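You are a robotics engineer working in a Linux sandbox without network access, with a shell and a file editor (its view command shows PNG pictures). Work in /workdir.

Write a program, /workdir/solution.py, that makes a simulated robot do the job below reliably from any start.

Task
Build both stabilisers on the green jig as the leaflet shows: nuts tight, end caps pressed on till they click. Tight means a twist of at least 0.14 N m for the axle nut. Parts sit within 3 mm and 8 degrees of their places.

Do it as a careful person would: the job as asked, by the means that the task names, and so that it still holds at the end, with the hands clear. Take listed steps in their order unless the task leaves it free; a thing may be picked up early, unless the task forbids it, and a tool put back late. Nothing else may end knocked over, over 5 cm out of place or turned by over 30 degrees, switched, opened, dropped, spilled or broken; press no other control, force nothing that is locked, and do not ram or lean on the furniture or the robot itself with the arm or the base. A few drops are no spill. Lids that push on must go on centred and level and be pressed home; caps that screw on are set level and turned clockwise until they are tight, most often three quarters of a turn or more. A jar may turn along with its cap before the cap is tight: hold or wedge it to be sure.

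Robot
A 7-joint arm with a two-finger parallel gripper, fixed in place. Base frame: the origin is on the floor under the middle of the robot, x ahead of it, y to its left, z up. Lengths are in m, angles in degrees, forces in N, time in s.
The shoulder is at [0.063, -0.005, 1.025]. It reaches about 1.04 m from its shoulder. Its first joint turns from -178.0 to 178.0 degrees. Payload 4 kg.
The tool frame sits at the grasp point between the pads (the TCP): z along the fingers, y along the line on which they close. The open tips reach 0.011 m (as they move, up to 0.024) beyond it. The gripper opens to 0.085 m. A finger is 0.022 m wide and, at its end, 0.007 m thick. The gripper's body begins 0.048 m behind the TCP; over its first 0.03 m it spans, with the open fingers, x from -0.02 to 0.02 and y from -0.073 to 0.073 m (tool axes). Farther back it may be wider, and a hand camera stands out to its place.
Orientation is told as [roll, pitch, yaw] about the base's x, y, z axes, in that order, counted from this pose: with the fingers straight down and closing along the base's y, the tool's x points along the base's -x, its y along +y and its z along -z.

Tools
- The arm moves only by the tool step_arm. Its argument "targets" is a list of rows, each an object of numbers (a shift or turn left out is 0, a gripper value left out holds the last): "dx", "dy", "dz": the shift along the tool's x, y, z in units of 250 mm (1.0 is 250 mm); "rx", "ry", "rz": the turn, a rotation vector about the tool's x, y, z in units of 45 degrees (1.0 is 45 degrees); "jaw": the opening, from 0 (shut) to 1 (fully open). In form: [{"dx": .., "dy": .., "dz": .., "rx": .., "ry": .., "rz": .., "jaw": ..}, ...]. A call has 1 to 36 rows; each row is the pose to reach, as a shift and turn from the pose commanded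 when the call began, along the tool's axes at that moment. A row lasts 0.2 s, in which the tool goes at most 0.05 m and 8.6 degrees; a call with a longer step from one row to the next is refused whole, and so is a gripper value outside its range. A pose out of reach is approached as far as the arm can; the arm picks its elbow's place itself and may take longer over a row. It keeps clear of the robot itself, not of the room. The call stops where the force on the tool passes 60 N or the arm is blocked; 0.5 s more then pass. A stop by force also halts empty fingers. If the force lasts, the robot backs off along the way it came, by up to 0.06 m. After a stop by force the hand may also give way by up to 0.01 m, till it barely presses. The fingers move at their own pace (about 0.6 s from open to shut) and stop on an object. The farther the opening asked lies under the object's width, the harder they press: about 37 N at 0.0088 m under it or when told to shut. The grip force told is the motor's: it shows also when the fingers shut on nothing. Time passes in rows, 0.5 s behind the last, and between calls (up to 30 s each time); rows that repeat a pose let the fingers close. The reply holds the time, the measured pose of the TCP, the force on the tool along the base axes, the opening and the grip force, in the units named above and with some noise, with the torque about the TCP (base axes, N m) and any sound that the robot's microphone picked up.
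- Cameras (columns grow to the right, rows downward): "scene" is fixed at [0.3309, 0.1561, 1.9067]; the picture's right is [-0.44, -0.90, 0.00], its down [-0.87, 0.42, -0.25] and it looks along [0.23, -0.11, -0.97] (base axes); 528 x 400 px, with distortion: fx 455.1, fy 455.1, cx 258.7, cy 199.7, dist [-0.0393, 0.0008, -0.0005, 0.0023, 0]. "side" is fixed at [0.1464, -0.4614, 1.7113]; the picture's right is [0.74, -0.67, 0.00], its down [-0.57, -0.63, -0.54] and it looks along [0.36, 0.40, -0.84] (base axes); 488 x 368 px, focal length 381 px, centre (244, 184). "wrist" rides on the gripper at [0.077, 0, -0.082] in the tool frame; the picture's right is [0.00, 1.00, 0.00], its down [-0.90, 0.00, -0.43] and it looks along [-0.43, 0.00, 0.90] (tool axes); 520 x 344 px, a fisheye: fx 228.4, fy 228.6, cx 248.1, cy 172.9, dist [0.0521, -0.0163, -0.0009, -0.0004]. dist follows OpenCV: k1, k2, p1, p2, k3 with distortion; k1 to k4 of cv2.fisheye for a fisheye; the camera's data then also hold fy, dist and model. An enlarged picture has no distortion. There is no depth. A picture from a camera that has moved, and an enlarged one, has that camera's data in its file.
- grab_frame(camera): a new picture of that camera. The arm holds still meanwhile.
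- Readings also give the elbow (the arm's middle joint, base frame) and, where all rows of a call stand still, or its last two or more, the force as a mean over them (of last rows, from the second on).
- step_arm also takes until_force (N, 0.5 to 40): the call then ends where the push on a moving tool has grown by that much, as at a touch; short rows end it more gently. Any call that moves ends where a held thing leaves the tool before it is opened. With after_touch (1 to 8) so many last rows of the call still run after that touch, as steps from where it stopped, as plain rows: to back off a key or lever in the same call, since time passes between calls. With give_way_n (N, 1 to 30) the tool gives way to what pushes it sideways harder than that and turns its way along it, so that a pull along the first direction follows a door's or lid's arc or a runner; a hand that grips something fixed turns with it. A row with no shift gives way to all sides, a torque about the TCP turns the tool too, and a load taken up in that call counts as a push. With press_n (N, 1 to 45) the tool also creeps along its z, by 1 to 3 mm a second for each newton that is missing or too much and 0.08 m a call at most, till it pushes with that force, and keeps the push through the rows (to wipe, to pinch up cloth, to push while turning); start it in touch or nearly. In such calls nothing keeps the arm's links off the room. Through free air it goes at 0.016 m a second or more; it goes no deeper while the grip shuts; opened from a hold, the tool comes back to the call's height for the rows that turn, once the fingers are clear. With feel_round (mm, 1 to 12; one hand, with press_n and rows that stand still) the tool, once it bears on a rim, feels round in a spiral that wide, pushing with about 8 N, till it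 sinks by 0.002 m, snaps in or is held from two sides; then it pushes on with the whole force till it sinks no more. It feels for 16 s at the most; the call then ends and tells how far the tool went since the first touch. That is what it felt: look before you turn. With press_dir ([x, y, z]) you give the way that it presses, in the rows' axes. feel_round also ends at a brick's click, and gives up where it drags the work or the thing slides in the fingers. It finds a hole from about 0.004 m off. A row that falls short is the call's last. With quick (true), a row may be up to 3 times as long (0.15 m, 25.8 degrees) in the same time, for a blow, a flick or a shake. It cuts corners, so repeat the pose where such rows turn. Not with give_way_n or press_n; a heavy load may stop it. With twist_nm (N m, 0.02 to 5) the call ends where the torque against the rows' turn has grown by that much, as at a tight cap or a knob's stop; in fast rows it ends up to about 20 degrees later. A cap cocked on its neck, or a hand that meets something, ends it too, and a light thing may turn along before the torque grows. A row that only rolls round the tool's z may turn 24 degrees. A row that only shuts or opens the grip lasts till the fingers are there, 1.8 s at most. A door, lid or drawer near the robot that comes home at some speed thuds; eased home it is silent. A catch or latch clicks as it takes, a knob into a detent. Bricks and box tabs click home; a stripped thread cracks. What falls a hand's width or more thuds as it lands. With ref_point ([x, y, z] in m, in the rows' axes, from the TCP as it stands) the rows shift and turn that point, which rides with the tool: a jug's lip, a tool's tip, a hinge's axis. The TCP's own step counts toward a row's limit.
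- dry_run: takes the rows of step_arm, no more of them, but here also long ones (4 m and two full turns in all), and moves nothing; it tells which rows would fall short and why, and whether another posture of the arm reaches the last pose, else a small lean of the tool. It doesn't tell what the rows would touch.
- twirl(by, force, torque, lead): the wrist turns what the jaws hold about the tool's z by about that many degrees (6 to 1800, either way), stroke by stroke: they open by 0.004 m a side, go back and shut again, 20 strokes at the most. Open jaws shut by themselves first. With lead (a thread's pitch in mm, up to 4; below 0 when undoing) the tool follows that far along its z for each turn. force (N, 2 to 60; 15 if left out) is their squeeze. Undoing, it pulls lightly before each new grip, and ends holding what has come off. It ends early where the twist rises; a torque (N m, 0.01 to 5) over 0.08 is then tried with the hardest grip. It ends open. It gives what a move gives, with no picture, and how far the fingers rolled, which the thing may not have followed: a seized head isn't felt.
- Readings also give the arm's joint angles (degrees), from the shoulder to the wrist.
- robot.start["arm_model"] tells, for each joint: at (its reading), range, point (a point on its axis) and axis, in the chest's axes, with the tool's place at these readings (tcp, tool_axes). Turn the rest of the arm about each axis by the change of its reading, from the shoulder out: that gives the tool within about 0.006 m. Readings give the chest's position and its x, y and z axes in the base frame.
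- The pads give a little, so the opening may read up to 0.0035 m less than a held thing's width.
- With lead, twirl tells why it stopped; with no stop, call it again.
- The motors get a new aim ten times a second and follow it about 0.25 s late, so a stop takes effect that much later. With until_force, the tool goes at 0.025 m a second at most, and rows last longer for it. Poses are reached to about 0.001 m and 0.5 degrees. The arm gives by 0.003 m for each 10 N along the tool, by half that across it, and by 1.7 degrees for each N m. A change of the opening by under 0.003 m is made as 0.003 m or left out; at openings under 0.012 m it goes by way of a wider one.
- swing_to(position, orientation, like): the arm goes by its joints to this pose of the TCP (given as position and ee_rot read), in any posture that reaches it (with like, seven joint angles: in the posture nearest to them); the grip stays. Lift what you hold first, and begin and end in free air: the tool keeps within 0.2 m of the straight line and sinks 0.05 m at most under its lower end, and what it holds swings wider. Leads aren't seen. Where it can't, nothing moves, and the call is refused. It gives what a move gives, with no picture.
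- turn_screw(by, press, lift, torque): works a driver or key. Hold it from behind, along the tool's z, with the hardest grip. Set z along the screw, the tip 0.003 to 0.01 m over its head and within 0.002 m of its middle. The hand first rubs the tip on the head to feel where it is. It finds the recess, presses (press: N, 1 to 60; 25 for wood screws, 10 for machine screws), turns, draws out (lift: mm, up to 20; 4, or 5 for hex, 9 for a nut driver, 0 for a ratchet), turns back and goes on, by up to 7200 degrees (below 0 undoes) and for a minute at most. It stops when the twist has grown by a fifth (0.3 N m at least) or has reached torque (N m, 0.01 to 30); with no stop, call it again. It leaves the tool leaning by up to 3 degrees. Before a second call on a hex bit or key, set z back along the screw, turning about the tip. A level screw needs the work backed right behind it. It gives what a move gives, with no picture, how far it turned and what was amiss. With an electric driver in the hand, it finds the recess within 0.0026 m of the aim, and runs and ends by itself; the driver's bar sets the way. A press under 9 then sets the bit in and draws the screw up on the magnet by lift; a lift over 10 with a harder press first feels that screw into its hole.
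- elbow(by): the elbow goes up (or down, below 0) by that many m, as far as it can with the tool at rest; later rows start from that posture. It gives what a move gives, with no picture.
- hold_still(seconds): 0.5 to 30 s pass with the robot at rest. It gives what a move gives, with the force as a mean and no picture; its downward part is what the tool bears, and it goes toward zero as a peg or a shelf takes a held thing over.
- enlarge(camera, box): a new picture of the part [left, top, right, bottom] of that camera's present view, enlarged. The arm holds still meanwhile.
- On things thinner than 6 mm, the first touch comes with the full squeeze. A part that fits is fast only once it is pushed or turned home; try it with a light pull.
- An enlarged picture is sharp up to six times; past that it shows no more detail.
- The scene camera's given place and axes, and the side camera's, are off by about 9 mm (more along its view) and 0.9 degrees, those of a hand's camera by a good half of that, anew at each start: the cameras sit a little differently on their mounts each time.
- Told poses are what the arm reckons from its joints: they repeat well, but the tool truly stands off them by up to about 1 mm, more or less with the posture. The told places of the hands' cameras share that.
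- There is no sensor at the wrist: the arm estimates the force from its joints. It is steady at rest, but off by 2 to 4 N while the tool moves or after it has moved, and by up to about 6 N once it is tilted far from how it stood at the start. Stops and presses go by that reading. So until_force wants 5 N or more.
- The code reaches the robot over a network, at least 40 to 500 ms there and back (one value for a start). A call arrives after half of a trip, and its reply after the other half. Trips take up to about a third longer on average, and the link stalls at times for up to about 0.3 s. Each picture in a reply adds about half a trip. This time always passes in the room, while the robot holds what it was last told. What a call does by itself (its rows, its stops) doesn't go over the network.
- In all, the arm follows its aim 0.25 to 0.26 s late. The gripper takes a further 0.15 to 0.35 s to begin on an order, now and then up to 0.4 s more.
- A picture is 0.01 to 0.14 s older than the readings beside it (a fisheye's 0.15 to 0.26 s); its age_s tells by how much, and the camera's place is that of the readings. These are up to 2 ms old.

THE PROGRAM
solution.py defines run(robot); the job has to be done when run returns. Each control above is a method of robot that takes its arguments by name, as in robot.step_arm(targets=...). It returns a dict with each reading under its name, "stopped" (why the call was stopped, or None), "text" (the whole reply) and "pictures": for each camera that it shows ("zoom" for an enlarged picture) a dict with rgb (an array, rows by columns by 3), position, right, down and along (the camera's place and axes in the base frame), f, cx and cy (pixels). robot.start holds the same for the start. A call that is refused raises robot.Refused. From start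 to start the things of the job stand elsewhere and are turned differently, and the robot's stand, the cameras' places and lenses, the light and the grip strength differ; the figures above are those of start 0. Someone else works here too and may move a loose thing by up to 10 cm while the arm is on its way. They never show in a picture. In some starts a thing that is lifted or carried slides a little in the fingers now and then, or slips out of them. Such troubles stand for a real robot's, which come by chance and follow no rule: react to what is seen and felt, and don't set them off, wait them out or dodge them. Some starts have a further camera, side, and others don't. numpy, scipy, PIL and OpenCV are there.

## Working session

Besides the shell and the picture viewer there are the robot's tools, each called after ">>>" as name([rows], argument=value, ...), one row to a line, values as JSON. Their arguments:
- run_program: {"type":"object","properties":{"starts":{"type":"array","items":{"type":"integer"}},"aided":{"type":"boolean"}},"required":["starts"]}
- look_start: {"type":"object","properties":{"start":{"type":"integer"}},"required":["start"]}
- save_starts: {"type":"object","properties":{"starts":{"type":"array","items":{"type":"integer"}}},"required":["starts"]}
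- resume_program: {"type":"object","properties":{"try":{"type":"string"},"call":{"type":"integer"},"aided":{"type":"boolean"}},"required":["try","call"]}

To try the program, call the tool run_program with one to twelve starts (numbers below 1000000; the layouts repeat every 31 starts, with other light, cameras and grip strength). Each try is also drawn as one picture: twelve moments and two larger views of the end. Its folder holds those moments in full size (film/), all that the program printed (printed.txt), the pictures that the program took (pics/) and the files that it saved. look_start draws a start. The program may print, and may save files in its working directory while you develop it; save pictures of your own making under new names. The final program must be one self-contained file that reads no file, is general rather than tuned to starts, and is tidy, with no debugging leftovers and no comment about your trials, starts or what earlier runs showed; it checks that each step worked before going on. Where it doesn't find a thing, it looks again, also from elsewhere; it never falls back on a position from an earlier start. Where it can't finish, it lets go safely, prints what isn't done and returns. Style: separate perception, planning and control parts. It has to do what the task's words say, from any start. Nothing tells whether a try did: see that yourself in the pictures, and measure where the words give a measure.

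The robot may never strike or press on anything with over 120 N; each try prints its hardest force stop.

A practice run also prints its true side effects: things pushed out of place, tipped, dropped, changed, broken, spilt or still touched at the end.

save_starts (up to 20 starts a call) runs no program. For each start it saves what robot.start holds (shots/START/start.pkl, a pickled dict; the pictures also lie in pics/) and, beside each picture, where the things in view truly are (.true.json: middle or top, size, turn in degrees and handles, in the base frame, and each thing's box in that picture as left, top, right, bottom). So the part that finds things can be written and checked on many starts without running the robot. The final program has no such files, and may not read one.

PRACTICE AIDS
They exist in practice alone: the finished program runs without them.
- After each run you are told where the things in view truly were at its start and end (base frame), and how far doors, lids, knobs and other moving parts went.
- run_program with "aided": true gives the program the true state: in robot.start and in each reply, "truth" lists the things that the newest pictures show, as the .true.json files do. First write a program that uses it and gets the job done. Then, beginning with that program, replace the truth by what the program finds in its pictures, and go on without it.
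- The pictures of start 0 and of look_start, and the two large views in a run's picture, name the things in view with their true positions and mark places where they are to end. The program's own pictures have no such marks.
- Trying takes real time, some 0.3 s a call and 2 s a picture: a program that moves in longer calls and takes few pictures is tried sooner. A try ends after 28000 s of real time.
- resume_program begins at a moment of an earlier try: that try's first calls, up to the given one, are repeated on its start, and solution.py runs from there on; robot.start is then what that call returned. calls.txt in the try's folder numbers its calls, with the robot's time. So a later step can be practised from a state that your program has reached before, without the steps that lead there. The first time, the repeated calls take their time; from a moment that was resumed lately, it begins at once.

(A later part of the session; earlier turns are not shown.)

```bash
cd /workdir && cat src/30_fit.py src/40_scene.py
```

```text
# ======================================================================================
# Perception: fitting models to pictures
# ======================================================================================

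class View:
    """An undistorted picture with the pose of its camera (x right, y down, z ahead)."""

    def __init__(self, rgb, pose, focal, centre, tool=None, screens=()):
        self.rgb, self.pose, self.focal, self.centre = rgb, pose, focal, np.array(centre, float)
        self.tool = tool
        self.screens = list(screens)  # (shape, pose) of things that block the sight
        self.smooth = cv2.GaussianBlur(rgb.astype(np.float32), (0, 0), 0.9)
        self._fields = {}

    @property
    def eye(self):
        return self.pose[:3, 3]

    def project(self, points):
        local = (np.asarray(points, float) - self.eye) @ self.pose[:3, :3]
        return self.centre + self.focal * local[..., :2] / np.maximum(local[..., 2:], 1.0)

    def drawn(self, pose, points, tangents):
        """Pixels and normals of the edge points of a shape that has this pose."""
        pixels = self.project(placed(pose, points))
        ahead = unit(self.project(placed(pose, points + 0.1 * tangents)) - pixels)
        return pixels, ahead @ [[0, -1], [1, 0]]

    def rays(self, pixels):
        flat = (np.asarray(pixels, float) - self.centre) / self.focal
        return np.concatenate([flat, np.ones_like(flat[..., :1])], axis=-1) @ self.pose[:3, :3].T

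    def on_plane(self, pixels, point, normal=UP):
        """Where the pixels' rays meet the plane through the point."""
        rays = self.rays(pixels)
        return self.eye + rays * (((point - self.eye) @ normal) / (rays @ normal))[..., None]

    def shows(self, pixels, margin=3):
        return np.all((pixels >= margin) & (pixels <= np.array(self.rgb.shape[1::-1]) - 1 - margin), axis=-1)

    def pixel_size(self, point):
        return max((point - self.eye) @ self.pose[:3, 2], 1.0) / self.focal

    def blocked(self, points):
        hidden = np.zeros(len(points), bool)
        for shape, pose in self.screens:
            back = inverse(pose)
            hidden |= shape.hides(placed(back, points), placed(back, self.eye))
        return hidden

    def colours(self, pixels):
        pixels = pixels.astype(np.float32)
        return cv2.remap(self.smooth, pixels[..., 0], pixels[..., 1], cv2.INTER_LINEAR,
                         borderMode=cv2.BORDER_REPLICATE)

    def masks(self):
        """The pixels of each colour, judged mostly by the ratios of their channels."""
        red, green, blue = np.moveaxis(np.log(self.smooth + 8), -1, 0)
        redness, blueness, brightness = red - green, blue - green, self.smooth.mean(-1)
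        grey = (np.abs(redness + 0.03) < 0.14) & (np.abs(blueness - 0.03) < 0.17)
        return {"steel": grey & (brightness >= 60), "white": grey & (brightness >= 145),
                "wood": (np.abs(redness - 0.2) < 0.13) & (np.abs(blueness + 0.35) < 0.22),
                "black": (np.abs(blueness - 0.1) < 0.25) & (brightness < np.where(np.abs(redness) < 0.17, 60, 42)),
                "green": (redness < -0.15) & (blueness < -0.1),
                "blue": (blueness > 0.22) & (redness < 0.1) & (brightness > 25),
                "red": (redness > 0.4) & (blueness > -0.25 * redness) & (brightness > 25),
                "brass": (redness > 0.29) & (blueness < np.minimum(-0.3, -0.5 * redness))}

    def brush(self, size, point):
        """A square of pixels that is this wide at the point."""
        return np.ones((int(size / self.pixel_size(point)) | 1,) * 2, np.uint8)

    def silhouette(self, shape, pose):
        pixels = self.project(placed(pose, shape.hull))
        mask = np.zeros(self.rgb.shape[:2], np.uint8)
        mask[tuple(np.round(pixels[self.shows(pixels, 0)]).astype(int).T[::-1])] = 1
        if not mask.any():
            return mask
        return cv2.morphologyEx(mask, cv2.MORPH_CLOSE, self.brush(2 * shape.spacing, placed(pose, shape.middle)))

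    def edge_field(self, scale):
        """Edge directions of the picture shrunk by scale, as the cosine and sine of twice the
        normal's angle, each times a weight that nears one on every clear edge."""
        if scale not in self._fields:
            small = cv2.resize(self.rgb.astype(np.float32), None, fx=1 / scale, fy=1 / scale,
                               interpolation=cv2.INTER_AREA)
            small = cv2.GaussianBlur(small, (0, 0), 0.7)
            gx, gy = (cv2.Sobel(small, cv2.CV_32F, *order, scale=1 / 8) for order in ((1, 0), (0, 1)))
            xx, yy, xy = (gx * gx).sum(2), (gy * gy).sum(2), (gx * gy).sum(2)
            floor = 30 + 0.15 * cv2.dilate(xx + yy, np.ones((3, 3)))
            self._fields[scale] = np.dstack([xx - yy, 2 * xy]) / (xx + yy + floor)[..., None]
        return self._fields[scale]


def doubled(normals):
    """Unit normals in the form that the edge field has."""
    return np.c_[normals[:, 0] ** 2 - normals[:, 1] ** 2, 2 * normals.prod(1)].astype(np.float32)


class Outline:
    """The edges of a shape that a view should show."""

    def __init__(self, view, shape, pose, screened=True, step=None):
        step = step or shape.step
        points, tangents = shape.visible_edges(placed(inverse(pose), view.eye), step)
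        world = placed(pose, points)
        pixels = view.project(world)
        spread = pixels * view.pixel_size(placed(pose, shape.middle)) / step
        weights = 1 / np.maximum(1 - cdist(spread, spread) / 1.3, 0).sum(1)  # edges that coincide count once
        seen = view.shows(pixels) & ~view.blocked(world) if screened else slice(None)
        self.view, self.total = view, weights.sum()
        self.points, self.tangents, self.weights = points[seen], tangents[seen], weights[seen]

    def drawn(self, pose):
        return self.view.drawn(pose, self.points, self.tangents)

    def measure(self, pose, reach):
        """Look up to reach pixels to each side of every edge point for an edge of the picture.
        Gives the pixels found, the normals, how far off they lie and how clear they are."""
        pixels, normals = self.drawn(pose)
        steps = np.arange(-reach - 2, reach + 3)
        line = pixels[:, None] + steps[:, None] * normals[:, None]
        sideways = (normals @ [[0, -1], [1, 0]])[:, None]
        left, right = self.view.colours(line - sideways), self.view.colours(line + sideways)
        middle = (left + right + self.view.colours(line)) / 3
        across = norm(middle[:, 2:] - middle[:, :-2], axis=-1) / 2
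        lengthwise = norm(right - left, axis=-1)[:, 2:-2] / 2
        before, peak, after = across[:, :-2], across[:, 1:-1], across[:, 2:]
        clarity = np.clip((peak ** 2 - 6 * lengthwise ** 2) / (peak ** 2 + 9), 0, 1)
        clarity *= (peak >= before) & (peak >= after)
        merit = clarity * np.sqrt(peak) * np.exp(-(steps[2:-2] / reach) ** 2)
        best = np.arange(len(pixels)), merit.argmax(1)
        bend = np.minimum(before[best] - 2 * peak[best] + after[best], -1e-6)
        offsets = best[1] - reach + np.clip((before[best] - after[best]) / (2 * bend), -0.5, 0.5)
        return pixels + offsets[:, None] * normals, normals, offsets, clarity[best]


def support(outlines, pose):
    """The share of the outlines that the pictures bear out, with all directions counting alike."""
    borne, expected = np.zeros((2, 2)), 1e-3 * np.eye(2)
    for outline in (outline for outline in outlines if len(outline.points)):
        _, normals, offsets, clarity = outline.measure(pose, 3)
        borne += normals.T * outline.weights * clarity * np.exp(-(offsets / 1.8) ** 4) @ normals
        expected += normals.T * outline.weights @ normals * max(1, 0.35 * outline.total / outline.weights.sum())
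    return np.sqrt(max(np.linalg.det(borne), 0) / np.linalg.det(expected))


def slide(views, shape, pose, reach, grain, plane=LEVEL):
    """Slide the shape by up to reach, along the plane's two directions, to where its outline best
    matches the pictures at a coarseness of grain. Gives the match (at most one) and that pose."""
    steps = np.arange(-np.ceil(reach / grain), np.ceil(reach / grain) + 1) * grain
    offsets = np.stack(np.meshgrid(steps, steps), axis=-1).reshape(-1, 2) @ plane
    match, expected = np.zeros(len(offsets)), 1.0
    for view in views:
        outline = Outline(view, shape, pose, screened=False, step=max(shape.step, 1.5 * grain, shape.radius / 30))
        size = view.pixel_size(placed(pose, shape.middle))
        pixels, normals = outline.drawn(pose)
        expected += max(outline.weights[view.shows(pixels)].sum(), 0.5 * outline.total / len(views))
        near = view.shows(pixels, -reach / size)
        if not near.any():
            continue
        scale = max(1, int(round(grain / size)))
        local = ((placed(pose, outline.points[near]) - view.eye) @ view.pose[:3, :3]).astype(np.float32)
        moves = (offsets @ view.pose[:3, :3]).astype(np.float32)
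        x, y, z = (np.add.outer(moves[:, axis], local[:, axis]) for axis in range(3))
        zoom = np.float32(view.focal / scale) / np.maximum(z, 1)
        left, top = ((view.centre + 0.5) / scale - 0.5).astype(np.float32)
        field = cv2.remap(view.edge_field(scale), left + x * zoom, top + y * zoom, cv2.INTER_LINEAR)
        match += field.reshape(len(offsets), -1) @ (doubled(normals) * outline.weights[:, None])[near].astype(np.float32).ravel()
    return match.max() / expected, shift(*offsets[match.argmax()]) @ pose


def refine(views, shape, pose, slack, axes=np.eye(3), reach=1.2):
    """Fit the shape's pose to the edges in the views, from up to reach away. Slack tells how
    freely it may shift along and turn about the axes. Gives the share of its edges that the
    pictures bear out, and the pose."""
    pivot = frame(axes, placed(pose, shape.middle))
    rest, slack = inverse(pivot) @ pose, np.maximum(slack, 1e-4)
    size = np.mean([view.pixel_size(pivot[:3, 3]) for view in views])

    def posed(values):
        return pivot @ small_motion(values) @ rest

    values, outlines = np.zeros(6), []
    for count, share in enumerate((1, 1, 0.7, 0.5, 0.35, 0.25, 0, 0)):
        pixels = max(2, int(round(share * reach / size)))
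        if count % 3 == 0:
            outlines = [Outline(view, shape, posed(values)) for view in views]
            outlines = [outline for outline in outlines if len(outline.points) >= 8]
            if not outlines:
                return 0.0, pose
        current, nudged = posed(values), [posed(values + 0.01 * axis) for axis in np.eye(6)]
        rows, errors = [np.diag(1 / slack)], [-values / slack]
        for outline in outlines:
            _, normals, offsets, clarity = outline.measure(current, pixels)
            drawn = outline.view.project(np.array([placed(p, outline.points) for p in (current, *nudged)]))
            weights = np.sqrt(clarity * outline.weights) / (1 + (offsets / (0.6 * pixels)) ** 2) / (0.5 * pixels)
            rows.append(((drawn[1:] - drawn[0]) * normals).sum(-1).T / 0.01 * weights[:, None])
            errors.append(offsets * weights)
        values = values + np.linalg.lstsq(np.vstack(rows), np.concatenate(errors), rcond=None)[0]
    return support(outlines, posed(values)), posed(values)


def turned_to_head(views, pose, turns=range(-30, 30)):
    """The bolt's pose, turned to match the corners of its head that show beneath the flange."""
    def evidence(candidate):
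        total, count = 0.0, 5
        for view in views:
            eye = placed(inverse(candidate), view.eye)
            points, tangents = BOLT_HEAD.solids[0].edges(eye, 0.25)
            seen = ~BOLT_HEAD.hides(points, eye)
            pixels, normals = view.drawn(candidate, points[seen], tangents[seen])
            for step in (-1, 0, 1):
                at = (pixels + step * normals).T[::-1]
                field = [ndimage.map_coordinates(view.edge_field(1)[..., k], at, order=1) for k in (0, 1)]
                total += (np.transpose(field) * doubled(normals)).sum()
            count += len(pixels)
        return total / np.sqrt(count)

    return max((pose @ turn("z", angle) for angle in turns), key=evidence)


@dataclass(eq=False)
class Part:
    kind: Kind
    pose: np.ndarray
    score: float = 1.0
    failures: int = 0

    @property
    def middle(self):
        return placed(self.pose, self.kind.shape.middle)


@dataclass
class Station:
    """One of the jig's two places."""
    name: str
    socket: np.ndarray
    tip: np.ndarray  # the top of its bolt


class Scene:
    """What is known of the bench and the things on it."""

    def __init__(self):
        self.jig = None
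        self.stations = []
        self.boards = []  # (shape, pose)
        self.spots = []  # where a part might be set down
        self.loose = []
        self.fitted = []

    @property
    def bench(self):
        return self.jig[2, 3] - PLATE_HEIGHT

    def missing(self):
        """How many parts of each kind are not accounted for."""
        return Counter(kind for kind, _ in STEPS * len(SOCKETS)) - Counter(part.kind for part in self.loose + self.fitted)

    def ground(self):
        """The height map without any parts."""
        return self.terrain(*self.loose, *self.fitted)

    def terrain(self, *without):
        parts = [(part.kind.shape, part.pose) for part in self.loose + self.fitted if part not in without]
        bodies = [(JIG, self.jig)] + self.boards + parts
        return Terrain(self.jig, np.vstack([placed(pose, shape.hull) for shape, pose in bodies]))
```

```bash
cd /workdir && cat src/42_calibrate.py src/44_find.py
```

```text
def calibrate(sightings):
    """From sightings (view, socket number, socket pose) taken from several sides, find how the
    camera is off its given place. Gives that correction, both sockets and the misfit."""
    marks = tube(17, 0, SOCKET_HEIGHT).edges(1e4 * UP, 15)[0]
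    seen = [(view.pose, number, placed(inverse(view.pose) @ pose, marks)) for view, number, pose in sightings]

    def sockets(values):
        places = values[6:].reshape(2, 3)
        return [shift(*place) @ turn("z", heading(places[1] - places[0])) for place in places]

    def misfit(values):
        correction, poses = small_motion(values[:6]), sockets(values)
        errors = []
        for camera, number, points in seen:
            error = placed(inverse(camera @ correction) @ poses[number], marks) - points
            depth = (error * unit(points)).sum(1, keepdims=True) * unit(points)
            errors.append(error - 0.9 * depth)
        return np.ravel(errors)

    guesses = [np.mean([pose[:3, 3] for _, n, pose in sightings if n == number], axis=0) for number in (0, 1)]
    result = least_squares(misfit, np.r_[np.zeros(6), np.ravel(guesses)], loss="soft_l1", f_scale=0.3)
    return small_motion(result.x[:6]), sockets(result.x), np.sqrt(np.mean(result.fun ** 2))


def white_balance(sightings):
    """Gains for the three channels that turn the sockets' tops a middle grey."""
    marks = tube(13.5, SOCKET_HEIGHT - 0.1, SOCKET_HEIGHT).edges(1e4 * UP, 3)[0]
    greys = [view.colours(view.project(placed(pose, marks))[None])[0] for view, _, pose in sightings]
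    return 115 / np.median(np.vstack(greys), axis=0)


def disc(size):
    return cv2.getStructuringElement(cv2.MORPH_ELLIPSE, (int(size) | 1,) * 2)


def find_jig(view):
    """The jig's pose, first from the size of a green patch and then from its edges, or None."""
    mask = view.masks["green"].astype(np.uint8)
    mask = cv2.morphologyEx(mask, cv2.MORPH_OPEN, np.ones((3, 3), np.uint8))
    best, found = 0.4, None
    for contour in cv2.findContours(mask, cv2.RETR_EXTERNAL, cv2.CHAIN_APPROX_NONE)[0]:
        size = int(np.sqrt(cv2.contourArea(contour)) / 4)
        if size < 12:
            continue
        patch = cv2.morphologyEx(cv2.fillPoly(np.zeros_like(mask), [contour], 1), cv2.MORPH_OPEN, disc(size))
        if not patch.any():
            continue
        flat = view.on_plane(np.argwhere(patch)[:, ::-1], view.eye - UP) - view.eye
        centre, sides, angle = cv2.minAreaRect(flat[:, :2].astype(np.float32))
        depth = np.sqrt(np.prod((JIG.high - JIG.low)[:2]) / np.prod(sides))
        yaw = angle + 90 * (sides[1] > sides[0])
        guesses = [shift(*(view.eye + depth * scale * np.r_[centre, -1])) @ turn("z", yaw + half + extra)
                   for scale in (0.97, 1, 1.03, 1.06, 1.09) for half in (0, 180) for extra in (-3, 0, 3)]
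        pose = max((slide([view], JIG, guess, 30, 3) for guess in guesses), key=first)[1]
        share, pose = refine([view], JIG, pose, (20, 20, 20, 0, 0, 5), reach=6)
        if share > best:
            best, found = share, pose
    return found


def find_board(views, jig, side):
    """The kit board on this side of the jig, as its shape and pose, or None."""
    shape, middle = board_shape(side), jig @ shift(side * 330, -110, BOARD_HEIGHT - PLATE_HEIGHT)
    views = [view for view in views if view.shows(view.project(placed(middle, shape.hull))).mean() > 0.05]
    guesses = [slide(views, shape, middle @ turn("z", yaw), 70, 2.5) for yaw in np.arange(-18, 18.1, 1.5)]
    fits = [refine(views, shape, pose, (9, 9, 0, 0, 0, 3), reach=3) for _, pose in sorted(guesses, key=first)[-4:]]
    share, pose = max(fits, key=first)
    return (shape, pose) if share > 0.15 else None


@functools.cache
def resting_poses(kind, upright):
    """The ways that a part may rest on the origin, either upright or not. Each comes once for
    every point along the part's spine; these points are given too."""
    def spread(tilts, yaws, spins=(0,)):
        return [turn("z", yaw) @ turn("y", tilt) @ turn("z", spin)
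                for tilt, yaw, spin in itertools.product(tilts, yaws, spins)]

    spine = [kind.shape.middle]
    if kind is BRACKET:
        spine = [(0, y, np.interp(y, (32, 93), (2, 62))) for y in range(-6, 140, 8)]
        rests = [(0, 0)] if upright else [(0, -10), (0, -19), (0, -28), (0, 10), (90, 0), (-90, 0), (180, -28)]
        turns = [turn("z", yaw) @ turn("y", roll) @ turn("x", pitch) for yaw in range(0, 360, 3) for roll, pitch in rests]
    elif kind is BOLT:
        spine = [(0, 0, z) for z in range(8, 88, 7)]
        turns = spread([0], [0]) if upright else spread([7, 14, 22, 30, 40, 50, 60, 72, 85, 95], range(0, 360, 4))
    elif kind is WHEEL:
        spine = [(0, 0, 30)]
        turns = spread([0], [0]) + spread([10], range(0, 360, 60)) if upright else spread([22, 164], range(0, 360, 30))
    elif upright:
        turns = spread([0], [0], range(0, kind.period or 1, 12))
    else:
        turns = spread([90], range(0, 180 if kind.reversible else 360, 15))
        turns += spread([35], range(0, 360, 45), range(0, kind.period or 1, 30)) + spread([180], [0]) * (kind is CAP)
    poses = []
    for pose in turns:
        points = placed(pose, kind.shape.hull)
        lowest = points[:, 2].min()
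        poses.append(shift(*-points[points[:, 2] < lowest + 1, :2].mean(0), -lowest) @ pose)
    return np.repeat(poses, len(spine), axis=0), np.vstack([placed(pose, spine) for pose in poses])


class Search:
    """Looks for parts in one view: patches of their colour suggest them, and their edges decide."""

    def __init__(self, view, ground, bench):
        self.view, self.ground, self.bench = view, ground, bench
        self.middle = view.on_plane(np.array(view.rgb.shape[1::-1]) / 2, bench * UP)
        self.explained = np.zeros(view.rgb.shape[:2], np.uint8)
        self._patches = {}

    def explain(self, part):
        """No other part is sought where this one shows."""
        view, shape = self.view, part.kind.shape
        for solid in shape.solids:
            pixels = view.project(placed(part.pose, solid.edges(1e4 * UP, 3)[0]))
            cv2.fillConvexPoly(self.explained, cv2.convexHull(np.round(pixels).astype(np.int32)), 1)

    def patches(self, colour):
        """The mask of the patches too wide for a part, and the thickest pixels of the others."""
        if colour not in self._patches:
            mask, cell = self.view.masks[colour], 1.5
            scale = self.view.pixel_size(self.middle) / cell
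            small = cv2.resize(mask.astype(np.uint8), None, fx=scale, fy=scale, interpolation=cv2.INTER_AREA)
            wide = cv2.morphologyEx(cv2.morphologyEx(small, cv2.MORPH_CLOSE, disc(3)), cv2.MORPH_OPEN, disc(44 / cell))
            filled = cv2.morphologyEx(small & ~wide, cv2.MORPH_CLOSE, disc(13 / cell))
            heat = cv2.GaussianBlur(filled.astype(np.float32), (0, 0), 5 / cell, borderType=cv2.BORDER_CONSTANT)
            peaks = (heat >= cv2.dilate(heat, disc(15 / cell))) & (heat > 0.3)
            seeds = (cv2.connectedComponentsWithStats(peaks.astype(np.uint8))[3][1:] + 0.5) / scale - 0.5
            self._patches[colour] = cv2.resize(wide, mask.shape[::-1]) > 0, seeds[self.view.shows(seeds)]
        return self._patches[colour]

    def is_open(self, seed):
        return not self.explained[int(seed[1]), int(seed[0])]

    def seeds(self, kind):
        seeds = []
        for colour in STEEL if kind.colours[0] in STEEL else kind.colours[:1]:
            seeds += [seed for seed in self.patches(colour)[1] if self.is_open(seed) and
                      all(norm(seed - other) * self.view.pixel_size(self.middle) > 3 for other in seeds)]
        return seeds

    def likeness(self, kind, pose):
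        """How well the part's silhouette and the patch of its colours cover each other."""
        view = self.view
        inside = view.silhouette(kind.shape, pose)
        around = cv2.dilate(inside, view.brush(7, pose[:3, 3])) > inside
        coloured = np.any([view.masks[colour] for colour in kind.colours], axis=0)
        spill = (around & coloured & ~self.patches(kind.colours[0])[0] & (self.explained == 0)).sum()
        return (inside & coloured).sum() / (inside.sum() + 0.5 * spill + 1)

    def guesses(self, kind, seed, upright):
        """The resting poses at the seed that cover the most of the part's colours."""
        view, shape = self.view, kind.shape
        poses, marks = resting_poses(kind, upright)
        feet = np.array([view.on_plane(seed, marks + (self.bench + level) * UP) - marks
                         for level in (PLATE_HEIGHT, BOARD_HEIGHT, 0)])
        misfits = [np.abs(self.ground.heights(foot, 2 * (kind is WASHER)) - foot[:, 2]) // 2 for foot in feet]
        poses = poses.copy()
        poses[:, :3, 3] += feet[np.argmin(misfits, axis=0), np.arange(len(poses))]
        chosen = np.linspace(0, len(shape.points) - 1, 150).astype(int)
        turns = poses[:, :3, :3].transpose(0, 2, 1)
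        pixels = view.project(shape.points[chosen] @ turns + poses[:, None, :3, 3]).astype(np.float32)
        facing = np.maximum(-(turns @ unit(view.rays(seed))) @ shape.normals[chosen].T, 0)
        coloured = np.any([view.masks[colour] for colour in kind.colours], axis=0)
        worth = np.where(self.patches(kind.colours[0])[0], 0, 2 * coloured - 1).astype(np.float32)
        cover = (facing * cv2.remap(worth, pixels[..., 0], pixels[..., 1], cv2.INTER_NEAREST)).sum(1)
        return poses[np.argsort(-cover)[:12 if upright else 60]]

    def fitted(self, kind, guess, upright):
        view, shape = self.view, kind.shape
        tilt = 8 * (kind is WHEEL or not upright)
        share, pose = refine([view], shape, guess, (3, 3, shape.radius / 25, tilt, tilt, 8), reach=1 + shape.radius / 25)
        shown = view.shows(view.project(placed(pose, shape.points))).mean()
        part = Part(kind, pose, share * np.sqrt(self.likeness(kind, pose) * shown))
        part.dbg = (share, self.likeness(kind, pose), shown)
        return part

    def candidates(self, kind, upright):
        """(part, seed) pairs for the open patches that may be such a part."""
        grain = 0.6 + kind.shape.radius / 90
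        for seed in self.seeds(kind):
            matches = [slide([self.view], kind.shape, guess, 7, grain) for guess in self.guesses(kind, seed, upright)]
            for match, pose in sorted(matches, key=first)[-1 if upright else -3:]:
                if match > 0.2:
                    yield self.fitted(kind, pose, upright), seed


def find_parts(views, scene, wanted=None):
    """The parts that the views show besides the known ones; wanted tells how many of each kind at most."""
    ground = scene.ground()
    searches = [Search(view, ground, scene.bench) for view in views]
    for search, part in itertools.product(searches, scene.loose + scene.fitted):
        search.explain(part)
    wanted, found, pool = Counter(wanted or scene.missing()), [], []
    large, small = [WHEEL, BRACKET], [BOLT, BUSH, WASHER, SPACER, NUT, CAP]
    for kinds, upright, least in [(large, True, 0.45), (small, True, 0.45), (large + small, False, 0.3)]:
        pool += [(part, search, seed) for kind in kinds if wanted[kind] for search in searches
                 for part, seed in search.candidates(kind, upright)]
        for part, search, seed in sorted(pool, key=lambda entry: -entry[0].score):
            if part.score > least and wanted[part.kind] and search.is_open(seed):
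                found.append(part)
                wanted[part.kind] -= 1
                for other in searches:
                    other.explain(part)
    find_parts.pool = pool
    return found


def pinpoint(views, part, heights=np.arange(-24, 43, 3)):
    """The part fitted afresh to views from several sides, scored by the view that agrees least."""
    kind, shape = part.kind, part.kind.shape
    grain = 0.5 + shape.radius / 80
    pose = max((slide(views, shape, raised(part.pose, z), 7 + 0.4 * abs(z), grain) for z in heights), key=first)[1]
    pose = refine(views, shape, pose, (3, 3, 3, 8, 8, 8), reach=3 * grain)[1]
    upright = np.radians(tilt_of(pose)) * shape.radius < 1.1
    if kind is BOLT:
        pose = turned_to_head(views, pose)
    slack = (2, 2, 2, 0, 0, 4) if upright else (2, 2, 2, 4, 4, 4)
    pose = refine(views, shape, levelled(pose) if upright else pose, slack, reach=1.5 * grain)[1]
    return Part(kind, pose, min(support([Outline(view, shape, pose)], pose) for view in views))


def find_held(views, kind, expected):
    """The part in the fingers, where it may have slid or swivelled from its expected pose."""
    shape, tool = kind.shape, views[0].tool
    pads = frame(tool[:3, :3], placed(expected, (0, *np.mean(kind.grip, axis=0))))
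    step, grain = min(150 / shape.radius, 8), 0.5 + shape.radius / 80
    swivels = np.arange(-(40 // step), 40 // step + 1) * step
    guesses = [pads @ turn("y", swivel) @ inverse(pads) @ expected @ turn("z", spin)
               for swivel in swivels for spin in ((0, 30) if kind is NUT else (0,))]
    moved = [slide(views, shape, guess, min(shape.radius, 30), grain, tool[:3, [0, 2]].T) for guess in guesses]
    fits = [Part(kind, *refine(views, shape, guess, (2, 0.5, 2, 0.5, 3, 0.5), tool[:3, :3], 2 * grain)[::-1])
            for guess in [expected] + [pose for _, pose in sorted(moved, key=first)[-2:]]]
    fits[0].dbg = [f.score for f in fits]
    return max(fits, key=lambda fit: fit.score + 0.06 * (fit is fits[0]))


def find_on_bolt(view, kind, seat):
    """The part as it best fits the view anywhere on the bolt, from its seat up."""
    spins = range(0, 60, 10) if kind is NUT else (0,)
    grain = 0.4 + kind.shape.radius / 100
    pose = max((slide([view], kind.shape, raised(seat, z) @ turn("z", spin), 1, grain)
                for z in np.arange(-1, 30, 1.5 * grain) for spin in spins), key=first)[1]
    return Part(kind, *refine([view], kind.shape, pose, (0.3, 0.3, 2, 2, 2, 4))[::-1])


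def bare_spots(views, jig, radius=45):
    """Places near the jig with nothing but wood all round them."""
    grid = itertools.product(range(-480, 481, 20), range(-240, 101, 20), [-PLATE_HEIGHT])
    spots = placed(jig, list(grid))
    bare = np.zeros(len(spots), bool)
    for view in views:
        size = len(view.brush(2 * radius, view.on_plane(view.centre, spots[0])))
        share, pixels = cv2.blur(view.masks["wood"].astype(np.float32), (size, size)), view.project(spots)
        shown = view.shows(pixels, size / 3)
        bare[shown] |= share[tuple(pixels[shown].astype(int).T[::-1])] > 0.85
    return spots[bare]
```

```bash
cd /workdir && cat src/50_plan.py src/60_arm.py
```

```text
# ======================================================================================
# Planning
# ======================================================================================

class Reach:
    """Which poses of the tool the arm takes with ease, elbow up."""
    UPPER_ARM, FOREARM, HAND = 420.0, 314.0, 310.0

    def __init__(self, start):
        joints = np.array(start["arm_model"]["point"])
        self.shoulder = 1000 * (np.array(start["chest position"]) + (*joints[0][:2], joints[1][2]))

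    def bearing(self, point):
        return heading(point[:2] - self.shoulder[:2])

    def coordinates(self, pose):
        """The wrist's bearing, distance and height from the shoulder, then the tool's tilt
        (two values) and its roll, which is nought with the camera on the far side."""
        wrist = placed(pose, (0, 0, -self.HAND)) - self.shoulder
        axes = (turn("z", -heading(wrist)) @ pose)[:3, :3]
        tilt = swing(-UP, axes[:, 2])
        return np.r_[heading(wrist), norm(wrist[:2]), wrist[2],
                     Rotation.from_matrix(tilt).as_rotvec(degrees=True)[:2], heading(tilt.T @ axes[:, 0])]

    def pose_at(self, coordinates):
        bearing, distance, height, tilt_x, tilt_y, roll = coordinates
        return (shift(*self.shoulder) @ turn("z", bearing) @ small_motion([distance, 0, height, tilt_x, tilt_y, 0])
                @ turn("z", roll + 180) @ POINTING_DOWN @ shift(z=self.HAND))

    def strain(self, pose):
        """Nought in the middle of the joints' ranges, a few near their ends, infinite beyond."""
        wrist = placed(pose, (0, 0, -self.HAND)) - self.shoulder
        span = norm(wrist)
        if not 295 < span < 718:
            return np.inf
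        elevation, excess = np.arcsin(wrist[2] / span), self.UPPER_ARM ** 2 - self.FOREARM ** 2
        upper_slope = np.degrees(elevation + np.arccos((span ** 2 + excess) / (2 * self.UPPER_ARM * span)))
        fore_slope = np.degrees(elevation - np.arccos((span ** 2 - excess) / (2 * self.FOREARM * span)))
        x, y, z = (turn("y", fore_slope) @ turn("z", -heading(wrist)) @ pose)[:3, :3].T
        hinge = np.array([0, -z[2], z[1]])
        twist, bend, roll = heading(hinge[1:]), np.degrees(np.arccos(z[0])), heading((-hinge @ y, hinge @ x))
        shares = np.array([twist / 100, (bend - 62) / 50, roll / 140, max(upper_slope - 60, 0) / 22])
        return (shares ** 4).sum() * 3 + shares[2] ** 2 if np.abs(shares).max() < 1 else np.inf


class Terrain:
    """A height map of the bench and all that stands on it, in 1 mm cells round the jig."""
    CORNER, SIZE = np.array([-850, -550]), np.array([1700, 1000])

    def __init__(self, jig, points):
        self._to_cells = shift(*-self.CORNER, jig[2, 3]) @ inverse(jig)
        heights = np.full(self.SIZE, jig[2, 3] - PLATE_HEIGHT, np.float32)
        np.maximum.at(heights, self._cells(points), points[:, 2].astype(np.float32))
        self._maps = {0: cv2.morphologyEx(heights, cv2.MORPH_CLOSE, np.ones((3, 3), np.uint8))}

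    def _cells(self, points):
        return tuple(np.clip(np.round(placed(self._to_cells, points)[:, :2]).astype(int), 0, self.SIZE - 1).T)

    def heights(self, points, margin):
        if margin not in self._maps:
            self._maps[margin] = cv2.dilate(self._maps[0], np.ones((2 * margin + 1,) * 2, np.uint8))
        return self._maps[margin][self._cells(points)]

    def gap(self, points, margin):
        """How far the points could sink before one comes within margin beside something."""
        return (points[:, 2] - self.heights(points, margin)).min()


@dataclass
class Grasp:
    kind: Kind
    tool: np.ndarray  # the tool's pose
    part: np.ndarray  # the part's pose in the tool's frame
    width: float
    opening: float

    @property
    def lean(self):
        """The lean that the hand has when the part stands upright."""
        return heading(-self.part[[2, 0], 2])

    def allows_fitting(self, tolerance=2.0):
        least, most = self.kind.leans
        return least - tolerance < self.lean < most + tolerance and abs(self.part[1, 2]) < 0.5


def leaning(yaw, lean):
    """The tool pointing down with its camera towards yaw; a positive lean lowers the camera."""
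    return turn("z", yaw + 180) @ POINTING_DOWN @ turn("y", -lean)


def cheapest(options, surcharge, limit=np.inf):
    """Of (cost, option) pairs, the best once surcharge(option) = (cost, result) is added."""
    best = None
    for cost, option in sorted(options, key=first):
        if cost >= limit:
            break
        extra, result = surcharge(option)
        if cost + extra < limit:
            limit, best = cost + extra, result
    return limit, best


class Planner:
    """Chooses viewpoints, grasps, places and routes."""
    LIFT = 110.0  # the rise that has to be within reach above every grasp
    CLUTTER = 100.0  # long routes stay this far above the bench, for things that are not modelled

    def __init__(self, reach, scene):
        self.reach, self.scene = reach, scene

    def viewpoint(self, mount, point, distance, roll=0.0, lean=-20.0):
        """A tool pose from which the camera sees the point, as near to roll and lean as can be."""
        options = []
        for extra_roll, extra_lean in itertools.product(range(-90, 91, 15), range(-45, 31, 5)):
            axes = leaning(self.reach.bearing(point) + roll + extra_roll, lean + extra_lean)
            pose = shift(*(point - placed(axes @ mount @ turn("x", 8), (0, 0, distance)))) @ axes
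            options.append((abs(extra_roll) / 5 + abs(extra_lean) / 2, pose))
        terrain = self.scene.terrain()

        def check(tool):
            free = self.hand_gap(terrain, tool, FULL_OPENING, FULL_OPENING, margin=8) > 10
            return self.reach.strain(tool) if free else np.inf, tool

        return cheapest(options, check)[1]

    def route(self, start, last_joint, goal, opening, load):
        """Poses on the way from start to goal, as low as the hand and its load can safely go."""
        a, b = self.reach.coordinates(start), self.reach.coordinates(goal)
        a[5] = last_joint + wrapped(a[5] - last_joint)
        count = int(max(norm(goal[:3, 3] - start[:3, 3]) / 15, np.abs(b - a)[3:].max() / 5)) + 2
        poses = [self.reach.pose_at(coordinates) for coordinates in np.linspace(a, b, count)]
        if self.scene.jig is None:
            return poses
        terrain = self.scene.terrain()
        width = int(round(opening / 5) * 5)
        body = np.vstack([finger_shape(width, width).hull[::3], hand_shape(width).hull, load])
        floor = self.scene.bench + self.CLUTTER * min(norm((goal - start)[:2, 3]) / 100, 1)
        heights = []
        for pose in poses:
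            points = placed(pose, body)
            gap = min(terrain.gap(points, 18) - 25, points[:, 2].min() - floor)
            heights.append(pose[2, 3] - min(gap, 0))
        heights = np.minimum(np.maximum.accumulate(heights), np.maximum.accumulate(heights[::-1])[::-1])
        return [raised(pose, height - pose[2, 3]) for pose, height in zip(poses, heights)] + [goal]

    @staticmethod
    def hand_gap(terrain, tool, width, opening, margin=1):
        """How far the hand could sink from this pose without touching anything."""
        width, opening = int(round(width)), int(round(opening))
        return min(terrain.gap(placed(tool, finger_shape(width, opening).hull), margin),
                   terrain.gap(placed(tool, hand_shape(opening).hull), margin + 5) - 4)

    def _crowding(self, terrain, tool, width, opening):
        """Infinite where the hand would touch something, else a charge for near things."""
        for margin, charge in ((1, np.inf), (3, 6.0), (8, 2.0)):
            if self.hand_gap(terrain, tool, width, opening, margin) < 0.6:
                return charge
        return 0.0

    @staticmethod
    def _pad_places(kind, lean):
        """Where the middle of the part's grip line may lie on the pads, from the middle of
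        their ends, each with a charge for how poorly they would cover that line."""
        half = np.subtract(*kind.grip) / 2
        line = placed(inverse(leaning(90, lean)), along((0, *-half), (0, *half), 0.5))
        deepest = max(np.abs(line[:, 2]).max(), 5)
        places = []
        for across, bite in itertools.product((0, -3, 3, -6, 6, -8, 8), np.arange(deepest, -3, -1)):
            cover = np.clip((bite - line[:, 2]) / 3, 0, 1) * np.clip(10 - np.abs(line[:, 0] + across), 0, 1)
            lowest = placed(leaning(90, lean), [(-across - 11, 0, bite), (-across + 11, 0, bite)])[:, 2].min()
            if cover.mean() > 0.15 and (kind is not WHEEL or lowest > half[1] - 0.5):
                places.append((20 * (1 - cover.mean()) + abs(across) / 2, (across, bite)))
        return places

    def _effort(self, tool):
        """A charge for how awkward it is to grasp with the finger tips at this pose."""
        tilt, skew = angle_between(tool[:3, 2], -UP), abs(90 - angle_between(tool[:3, 1], UP))
        if tilt > 66 or skew > 14:
            return np.inf
        return self._strain(tool @ shift(z=-15)) + tilt / 4 + skew / 2

    def _strain(self, tool):
        return max(self.reach.strain(tool), self.reach.strain(raised(tool, self.LIFT)))

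    def _side_grips(self, kind, pose):
        """The ways to take the part across its axis: (cost, (part, attitude, width, pad places))."""
        upright = tilt_of(pose) < 30
        width = 2 * kind.shape.high[1] if kind is NUT and not upright else kind.width
        if kind is BRACKET:
            yaws = [90]
        elif kind is NUT and upright:
            yaws = range(30, 360, 60)
        else:
            yaws = heading(pose[2, :2]) + np.arange(0, 360, 15)
        for lean in range(-45, kind.leans[1] + 1, 5) if kind in (WHEEL, BRACKET) else range(-180, 180, 5):
            surplus = max(-55 - lean, lean - 35, 0)  # more than the hand can undo over the bench
            detour = 0 if kind.leans[0] <= lean <= kind.leans[1] else 40 + 1.5 * surplus
            places = self._pad_places(kind, lean)
            for yaw in yaws:
                attitude = pose @ shift(0, *np.mean(kind.grip, axis=0)) @ leaning(yaw, lean)
                yield detour + abs(lean) / 4 + self._effort(attitude), (pose, attitude, width, places)

    def _end_grips(self, part):
        """The ways to take a lying part by its ends, which only serves to get it out of a corner."""
        kind, axis = part.kind, heading(part.pose[:3, 2])
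        places = [(abs(across) - 3 * bite + 15, (across, bite))
                  for across in (0, -4, 4) for bite in np.arange(5, 4 - kind.width / 2, -1)]
        for side, lean in itertools.product((-90, 90), range(-50, 31, 10)):
            attitude = shift(*part.middle) @ leaning(axis + side, lean)
            yield 130 + self._effort(attitude), (part.pose, attitude, kind.height, places)

    def grasp(self, part):
        """The best grasp of a loose part, or None."""
        kind, terrain = part.kind, self.scene.terrain(part)

        def settle(grip):
            pose, attitude, width, places = grip

            def check(choice):
                (across, bite), spare = choice
                tool = attitude @ shift(-across, 0, bite - tip_reach(width))
                grasp = Grasp(kind, tool, inverse(tool) @ pose, width, width + spare)
                return self._crowding(terrain, tool, width, grasp.opening), grasp

            return cheapest([(cost + (16 - spare) / 2, (place, spare)) for cost, place in places for spare in (16, 8)],
                            check)

        grips = list(self._side_grips(kind, part.pose))
        if kind.reversible:
            grips += self._side_grips(kind, part.pose @ shift(z=kind.height) @ turn("x", 180))
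            if abs(tilt_of(part.pose) - 90) < 10:
                grips += self._end_grips(part)
        return cheapest(grips, settle)[1]

    def delivery(self, grasp, seat):
        """The tool's best pose with the part on its seat, or None."""
        terrain = self.scene.terrain()

        def check(tool):
            shortfall = -self.hand_gap(terrain, tool, grasp.width + 5, grasp.width + 12)
            return self._strain(tool) + max(shortfall, 0), tool

        yaws = range(0, 360, grasp.kind.period or 10)
        return cheapest([(0, seat @ turn("z", yaw) @ inverse(grasp.part)) for yaw in yaws], check)[1]

    def set_down(self, grasp):
        """The tool's pose for leaving the part on a free spot, upright if the hand can lean that
        far and else on its side, and the part as it will then lie; or None."""
        kind, terrain = grasp.kind, self.scene.terrain()
        room = int(norm(kind.shape.high[:2] - kind.shape.middle[:2])) + 14
        around = room * np.array(list(itertools.product((-1, 0, 1), (-1, 0, 1), (0,))))
        spots = [(*spot[:2], top) for spot, top in zip(self.scene.spots, terrain.heights(self.scene.spots, room))
                 if top - terrain.heights(spot + around, 0).min() < 1]
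        spots.sort(key=lambda spot: norm(placed(inverse(self.scene.jig), spot)))
        tolerance = 0.4 * heading((kind.height, kind.width))
        options = []
        for lean in [np.clip(grasp.lean, -65, 40), *range(-65, 41, 5)]:
            tilt = tilt_of(leaning(0, lean) @ grasp.part)
            if tolerance < tilt < 75 or tilt > 115:
                continue
            for (rank, spot), yaw in itertools.product(enumerate(spots[:60:3]), range(0, 360, 20)):
                tool = leaning(yaw, lean)
                points = placed(tool @ grasp.part, kind.shape.hull[::5])
                tool = shift(*spot) @ shift(*-points.mean(0)[:2], -points[:, 2].min()) @ tool
                charge = tilt / 2 if tilt < 75 else 60 + abs(tilt - 88)
                options.append((self._strain(tool) + rank / 4 + charge, tool))

        def check(tool):
            fall = max(1 - self.hand_gap(terrain, tool, grasp.width, grasp.width + 14, margin=4), 0)
            return fall if fall < 12 else np.inf, (tool, fall)

        for _ in range(25):
            tool, fall = cheapest(options, check)[1] or (None, 0)
            if tool is None:
                break
            pose, middle = tool @ grasp.part, kind.shape.middle
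            axis = UP if tilt_of(pose) < 60 else unit(pose[:3, 2] * (1, 1, 0))
            part = Part(kind, frame(swing(pose[:3, 2], axis) @ pose[:3, :3], placed(pose, middle)) @ shift(*-middle))
            again = self.grasp(part)
            if again and (again.allows_fitting() or axis is not UP):
                return raised(tool, fall), part
            options = [(cost, other) for cost, other in options
                       if angle_between(other[:3, 1], tool[:3, 1]) > 8 or norm((other - tool)[:3, 3]) > 40]
        return None

# ======================================================================================
# Control: the arm and its camera
# ======================================================================================

class Arm:
    """Moves the tool and keeps its latest readings."""

    def __init__(self, robot):
        self.robot = robot
        self._read(robot.start)
        self.aim = self.pose

    def _read(self, reply):
        self.pose = frame(Rotation.from_euler("xyz", reply["ee_rot"], degrees=True).as_matrix(),
                          1000 * np.array(reply["position"])) @ POINTING_DOWN
        self.opening = 1000 * reply["grip_width"]
        self.squeeze = reply["finger_force"]
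        self.force = np.array(reply["wrist_force"])
        self.joints = np.array(reply["joint angles"])
        self.stopped, self.report = reply["stopped"], reply["text"]
        self.settled = False

    def _send(self, poses, opening=None, touching=False, **options):
        """One row for each pose. Tells whether the arm went all the way. Rows count from the pose
        last commanded, which is not told: the aim stands for it and is corrected in free air."""
        for start in range(0, len(poses), 36):
            rows = []
            for pose in poses[start:start + 36]:
                values = motion_values(inverse(self.aim) @ pose) / [250, 250, 250, 45, 45, 45]
                rows.append(dict(zip(("dx", "dy", "dz", "rx", "ry", "rz"), values.tolist())))
                if opening is not None:
                    rows[-1]["jaw"] = float(np.clip(opening / FULL_OPENING, 0, 1))
            self._read(self.robot.step_arm(targets=rows, **options))
            error = motion_values(inverse(pose) @ self.pose)
            trust = 1 if self.stopped else 0 if touching else 1 if norm(error) > 1.3 else 0.5
            self.aim = pose @ small_motion(trust * error)
            if self.stopped or norm(error) > 8:
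                return False
        return True

    def _call(self, control, **arguments):
        """Use one of the robot's controls that chooses by itself where the tool ends."""
        self._read(control(**arguments))
        self.aim = self.pose

    def follow(self, path, step=40.0, turn_step=8.0, rest=0, **options):
        """Go through the poses of the path in rows no longer than step and turn_step."""
        path = [self.aim, *path]
        legs = [motion_values(inverse(a) @ b) for a, b in zip(path, path[1:])]
        marks = np.cumsum([0] + [max(norm(leg[:3]) / step, norm(leg[3:]) / turn_step, 1e-6) for leg in legs])
        poses = []
        for mark in np.linspace(0, marks[-1], int(np.ceil(marks[-1])) + 1)[1:]:
            leg = min(np.searchsorted(marks, mark), len(legs)) - 1
            poses.append(path[leg] @ small_motion(legs[leg] * (mark - marks[leg]) / (marks[leg + 1] - marks[leg])))
        return self._send(poses + poses[-1:] * rest, **options)

    def move(self, goal, **options):
        return self.follow([goal], **options)

    def rise(self, height, **options):
        return self.move(raised(self.aim, height), **options)

    def ease(self, goal, **options):
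        """Go to the goal slowly, and stop at a touch."""
        return self.move(goal, until_force=8, **options)

    def set_jaws(self, opening):
        self._send([self.aim], opening, touching=True)

    def wiggle(self, pivot, radius, twist):
        """Go twice round a small circle, twisting to and fro about the pivot."""
        start = self.aim
        self._send([shift(*pivot) @ shift(radius * np.cos(phase), radius * np.sin(phase))
                    @ turn("z", twist * np.sin(1.5 * phase)) @ shift(*-pivot) @ start
                    for phase in np.linspace(0, 4 * np.pi, 20)] + [start] * 2, touching=True)

    def press(self, force):
        self._call(self.robot.step_arm, targets=[{"dz": 0.0}] * 12, press_n=force)

    def twirl(self, lead, torque):
        self._call(self.robot.twirl, by=1800, lead=lead, torque=torque)

    def raise_elbow(self):
        self._call(self.robot.elbow, by=0.3)

    def swing_to(self, pose, like):
        angles = Rotation.from_matrix((pose @ inverse(POINTING_DOWN))[:3, :3]).as_euler("xyz", degrees=True)
        self._call(self.robot.swing_to, position=(pose[:3, 3] / 1000).tolist(), orientation=angles.tolist(),
                   like=[float(angle) for angle in like])

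    def settle(self):
        if not self.settled:
            self._read(self.robot.hold_still(seconds=0.5))
            self.settled = True


class Camera:
    """The hand camera. Its given place is off by a correction that has to be measured."""

    def __init__(self, robot, arm):
        self.robot, self.arm = robot, arm
        self.lens = robot.start["pictures"]["wrist"]
        self.given_mount = inverse(arm.pose) @ self._given_pose(self.lens)
        self.correction = np.eye(4)
        self.gains = np.ones(3, np.float32)
        self.pictures = 0

    @staticmethod
    def _given_pose(picture):
        axes = np.array([picture["right"], picture["down"], picture["along"]]).T
        return frame(Rotation.from_matrix(axes).as_matrix(), 1000 * np.array(picture["position"]))

    @property
    def mount(self):
        return self.given_mount @ self.correction

    def _box(self, point, radius):
        """The part of the fisheye picture that holds a ball of this radius round the point."""
        local = placed(inverse(self.arm.pose @ self.mount), point)
        half = max(radius * norm(local) / local[2] ** 2, 0.19)
        corners = local[:2] / local[2] + half * np.array([(-1, -1), (1, -1), (1, 1), (-1, 1)])
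        angle = np.arctan(norm(corners, axis=1, keepdims=True))
        bent = angle * np.polyval([*self.lens["dist"][::-1], 1], angle ** 2)
        pixels = (self.lens["cx"], self.lens["cy"]) + self.lens["f"] * bent * unit(corners)
        pixels = np.sort(np.clip(pixels, 0, self.lens["rgb"].shape[1::-1]), axis=0)
        return [int(round(value)) for value in (*pixels[1], *pixels[2])]

    def look(self, point, radius):
        self.arm.settle()
        picture = self.robot.enlarge(camera="wrist", box=self._box(point, radius))["pictures"]["zoom"]
        given = self._given_pose(picture)
        self.pictures += 1
        if self.pictures <= 10:
            change = motion_values(inverse(self.arm.pose @ self.given_mount) @ given)
            self.given_mount = self.given_mount @ small_motion(change / self.pictures)
        tool, opening = given @ inverse(self.given_mount), int(round(self.arm.opening))
        return View(np.asarray(picture["rgb"]) * self.gains, given @ self.correction, picture["f"],
                    (picture["cx"] - 0.5, picture["cy"] - 0.5), tool, [(finger_shape(opening, opening), tool)])
```

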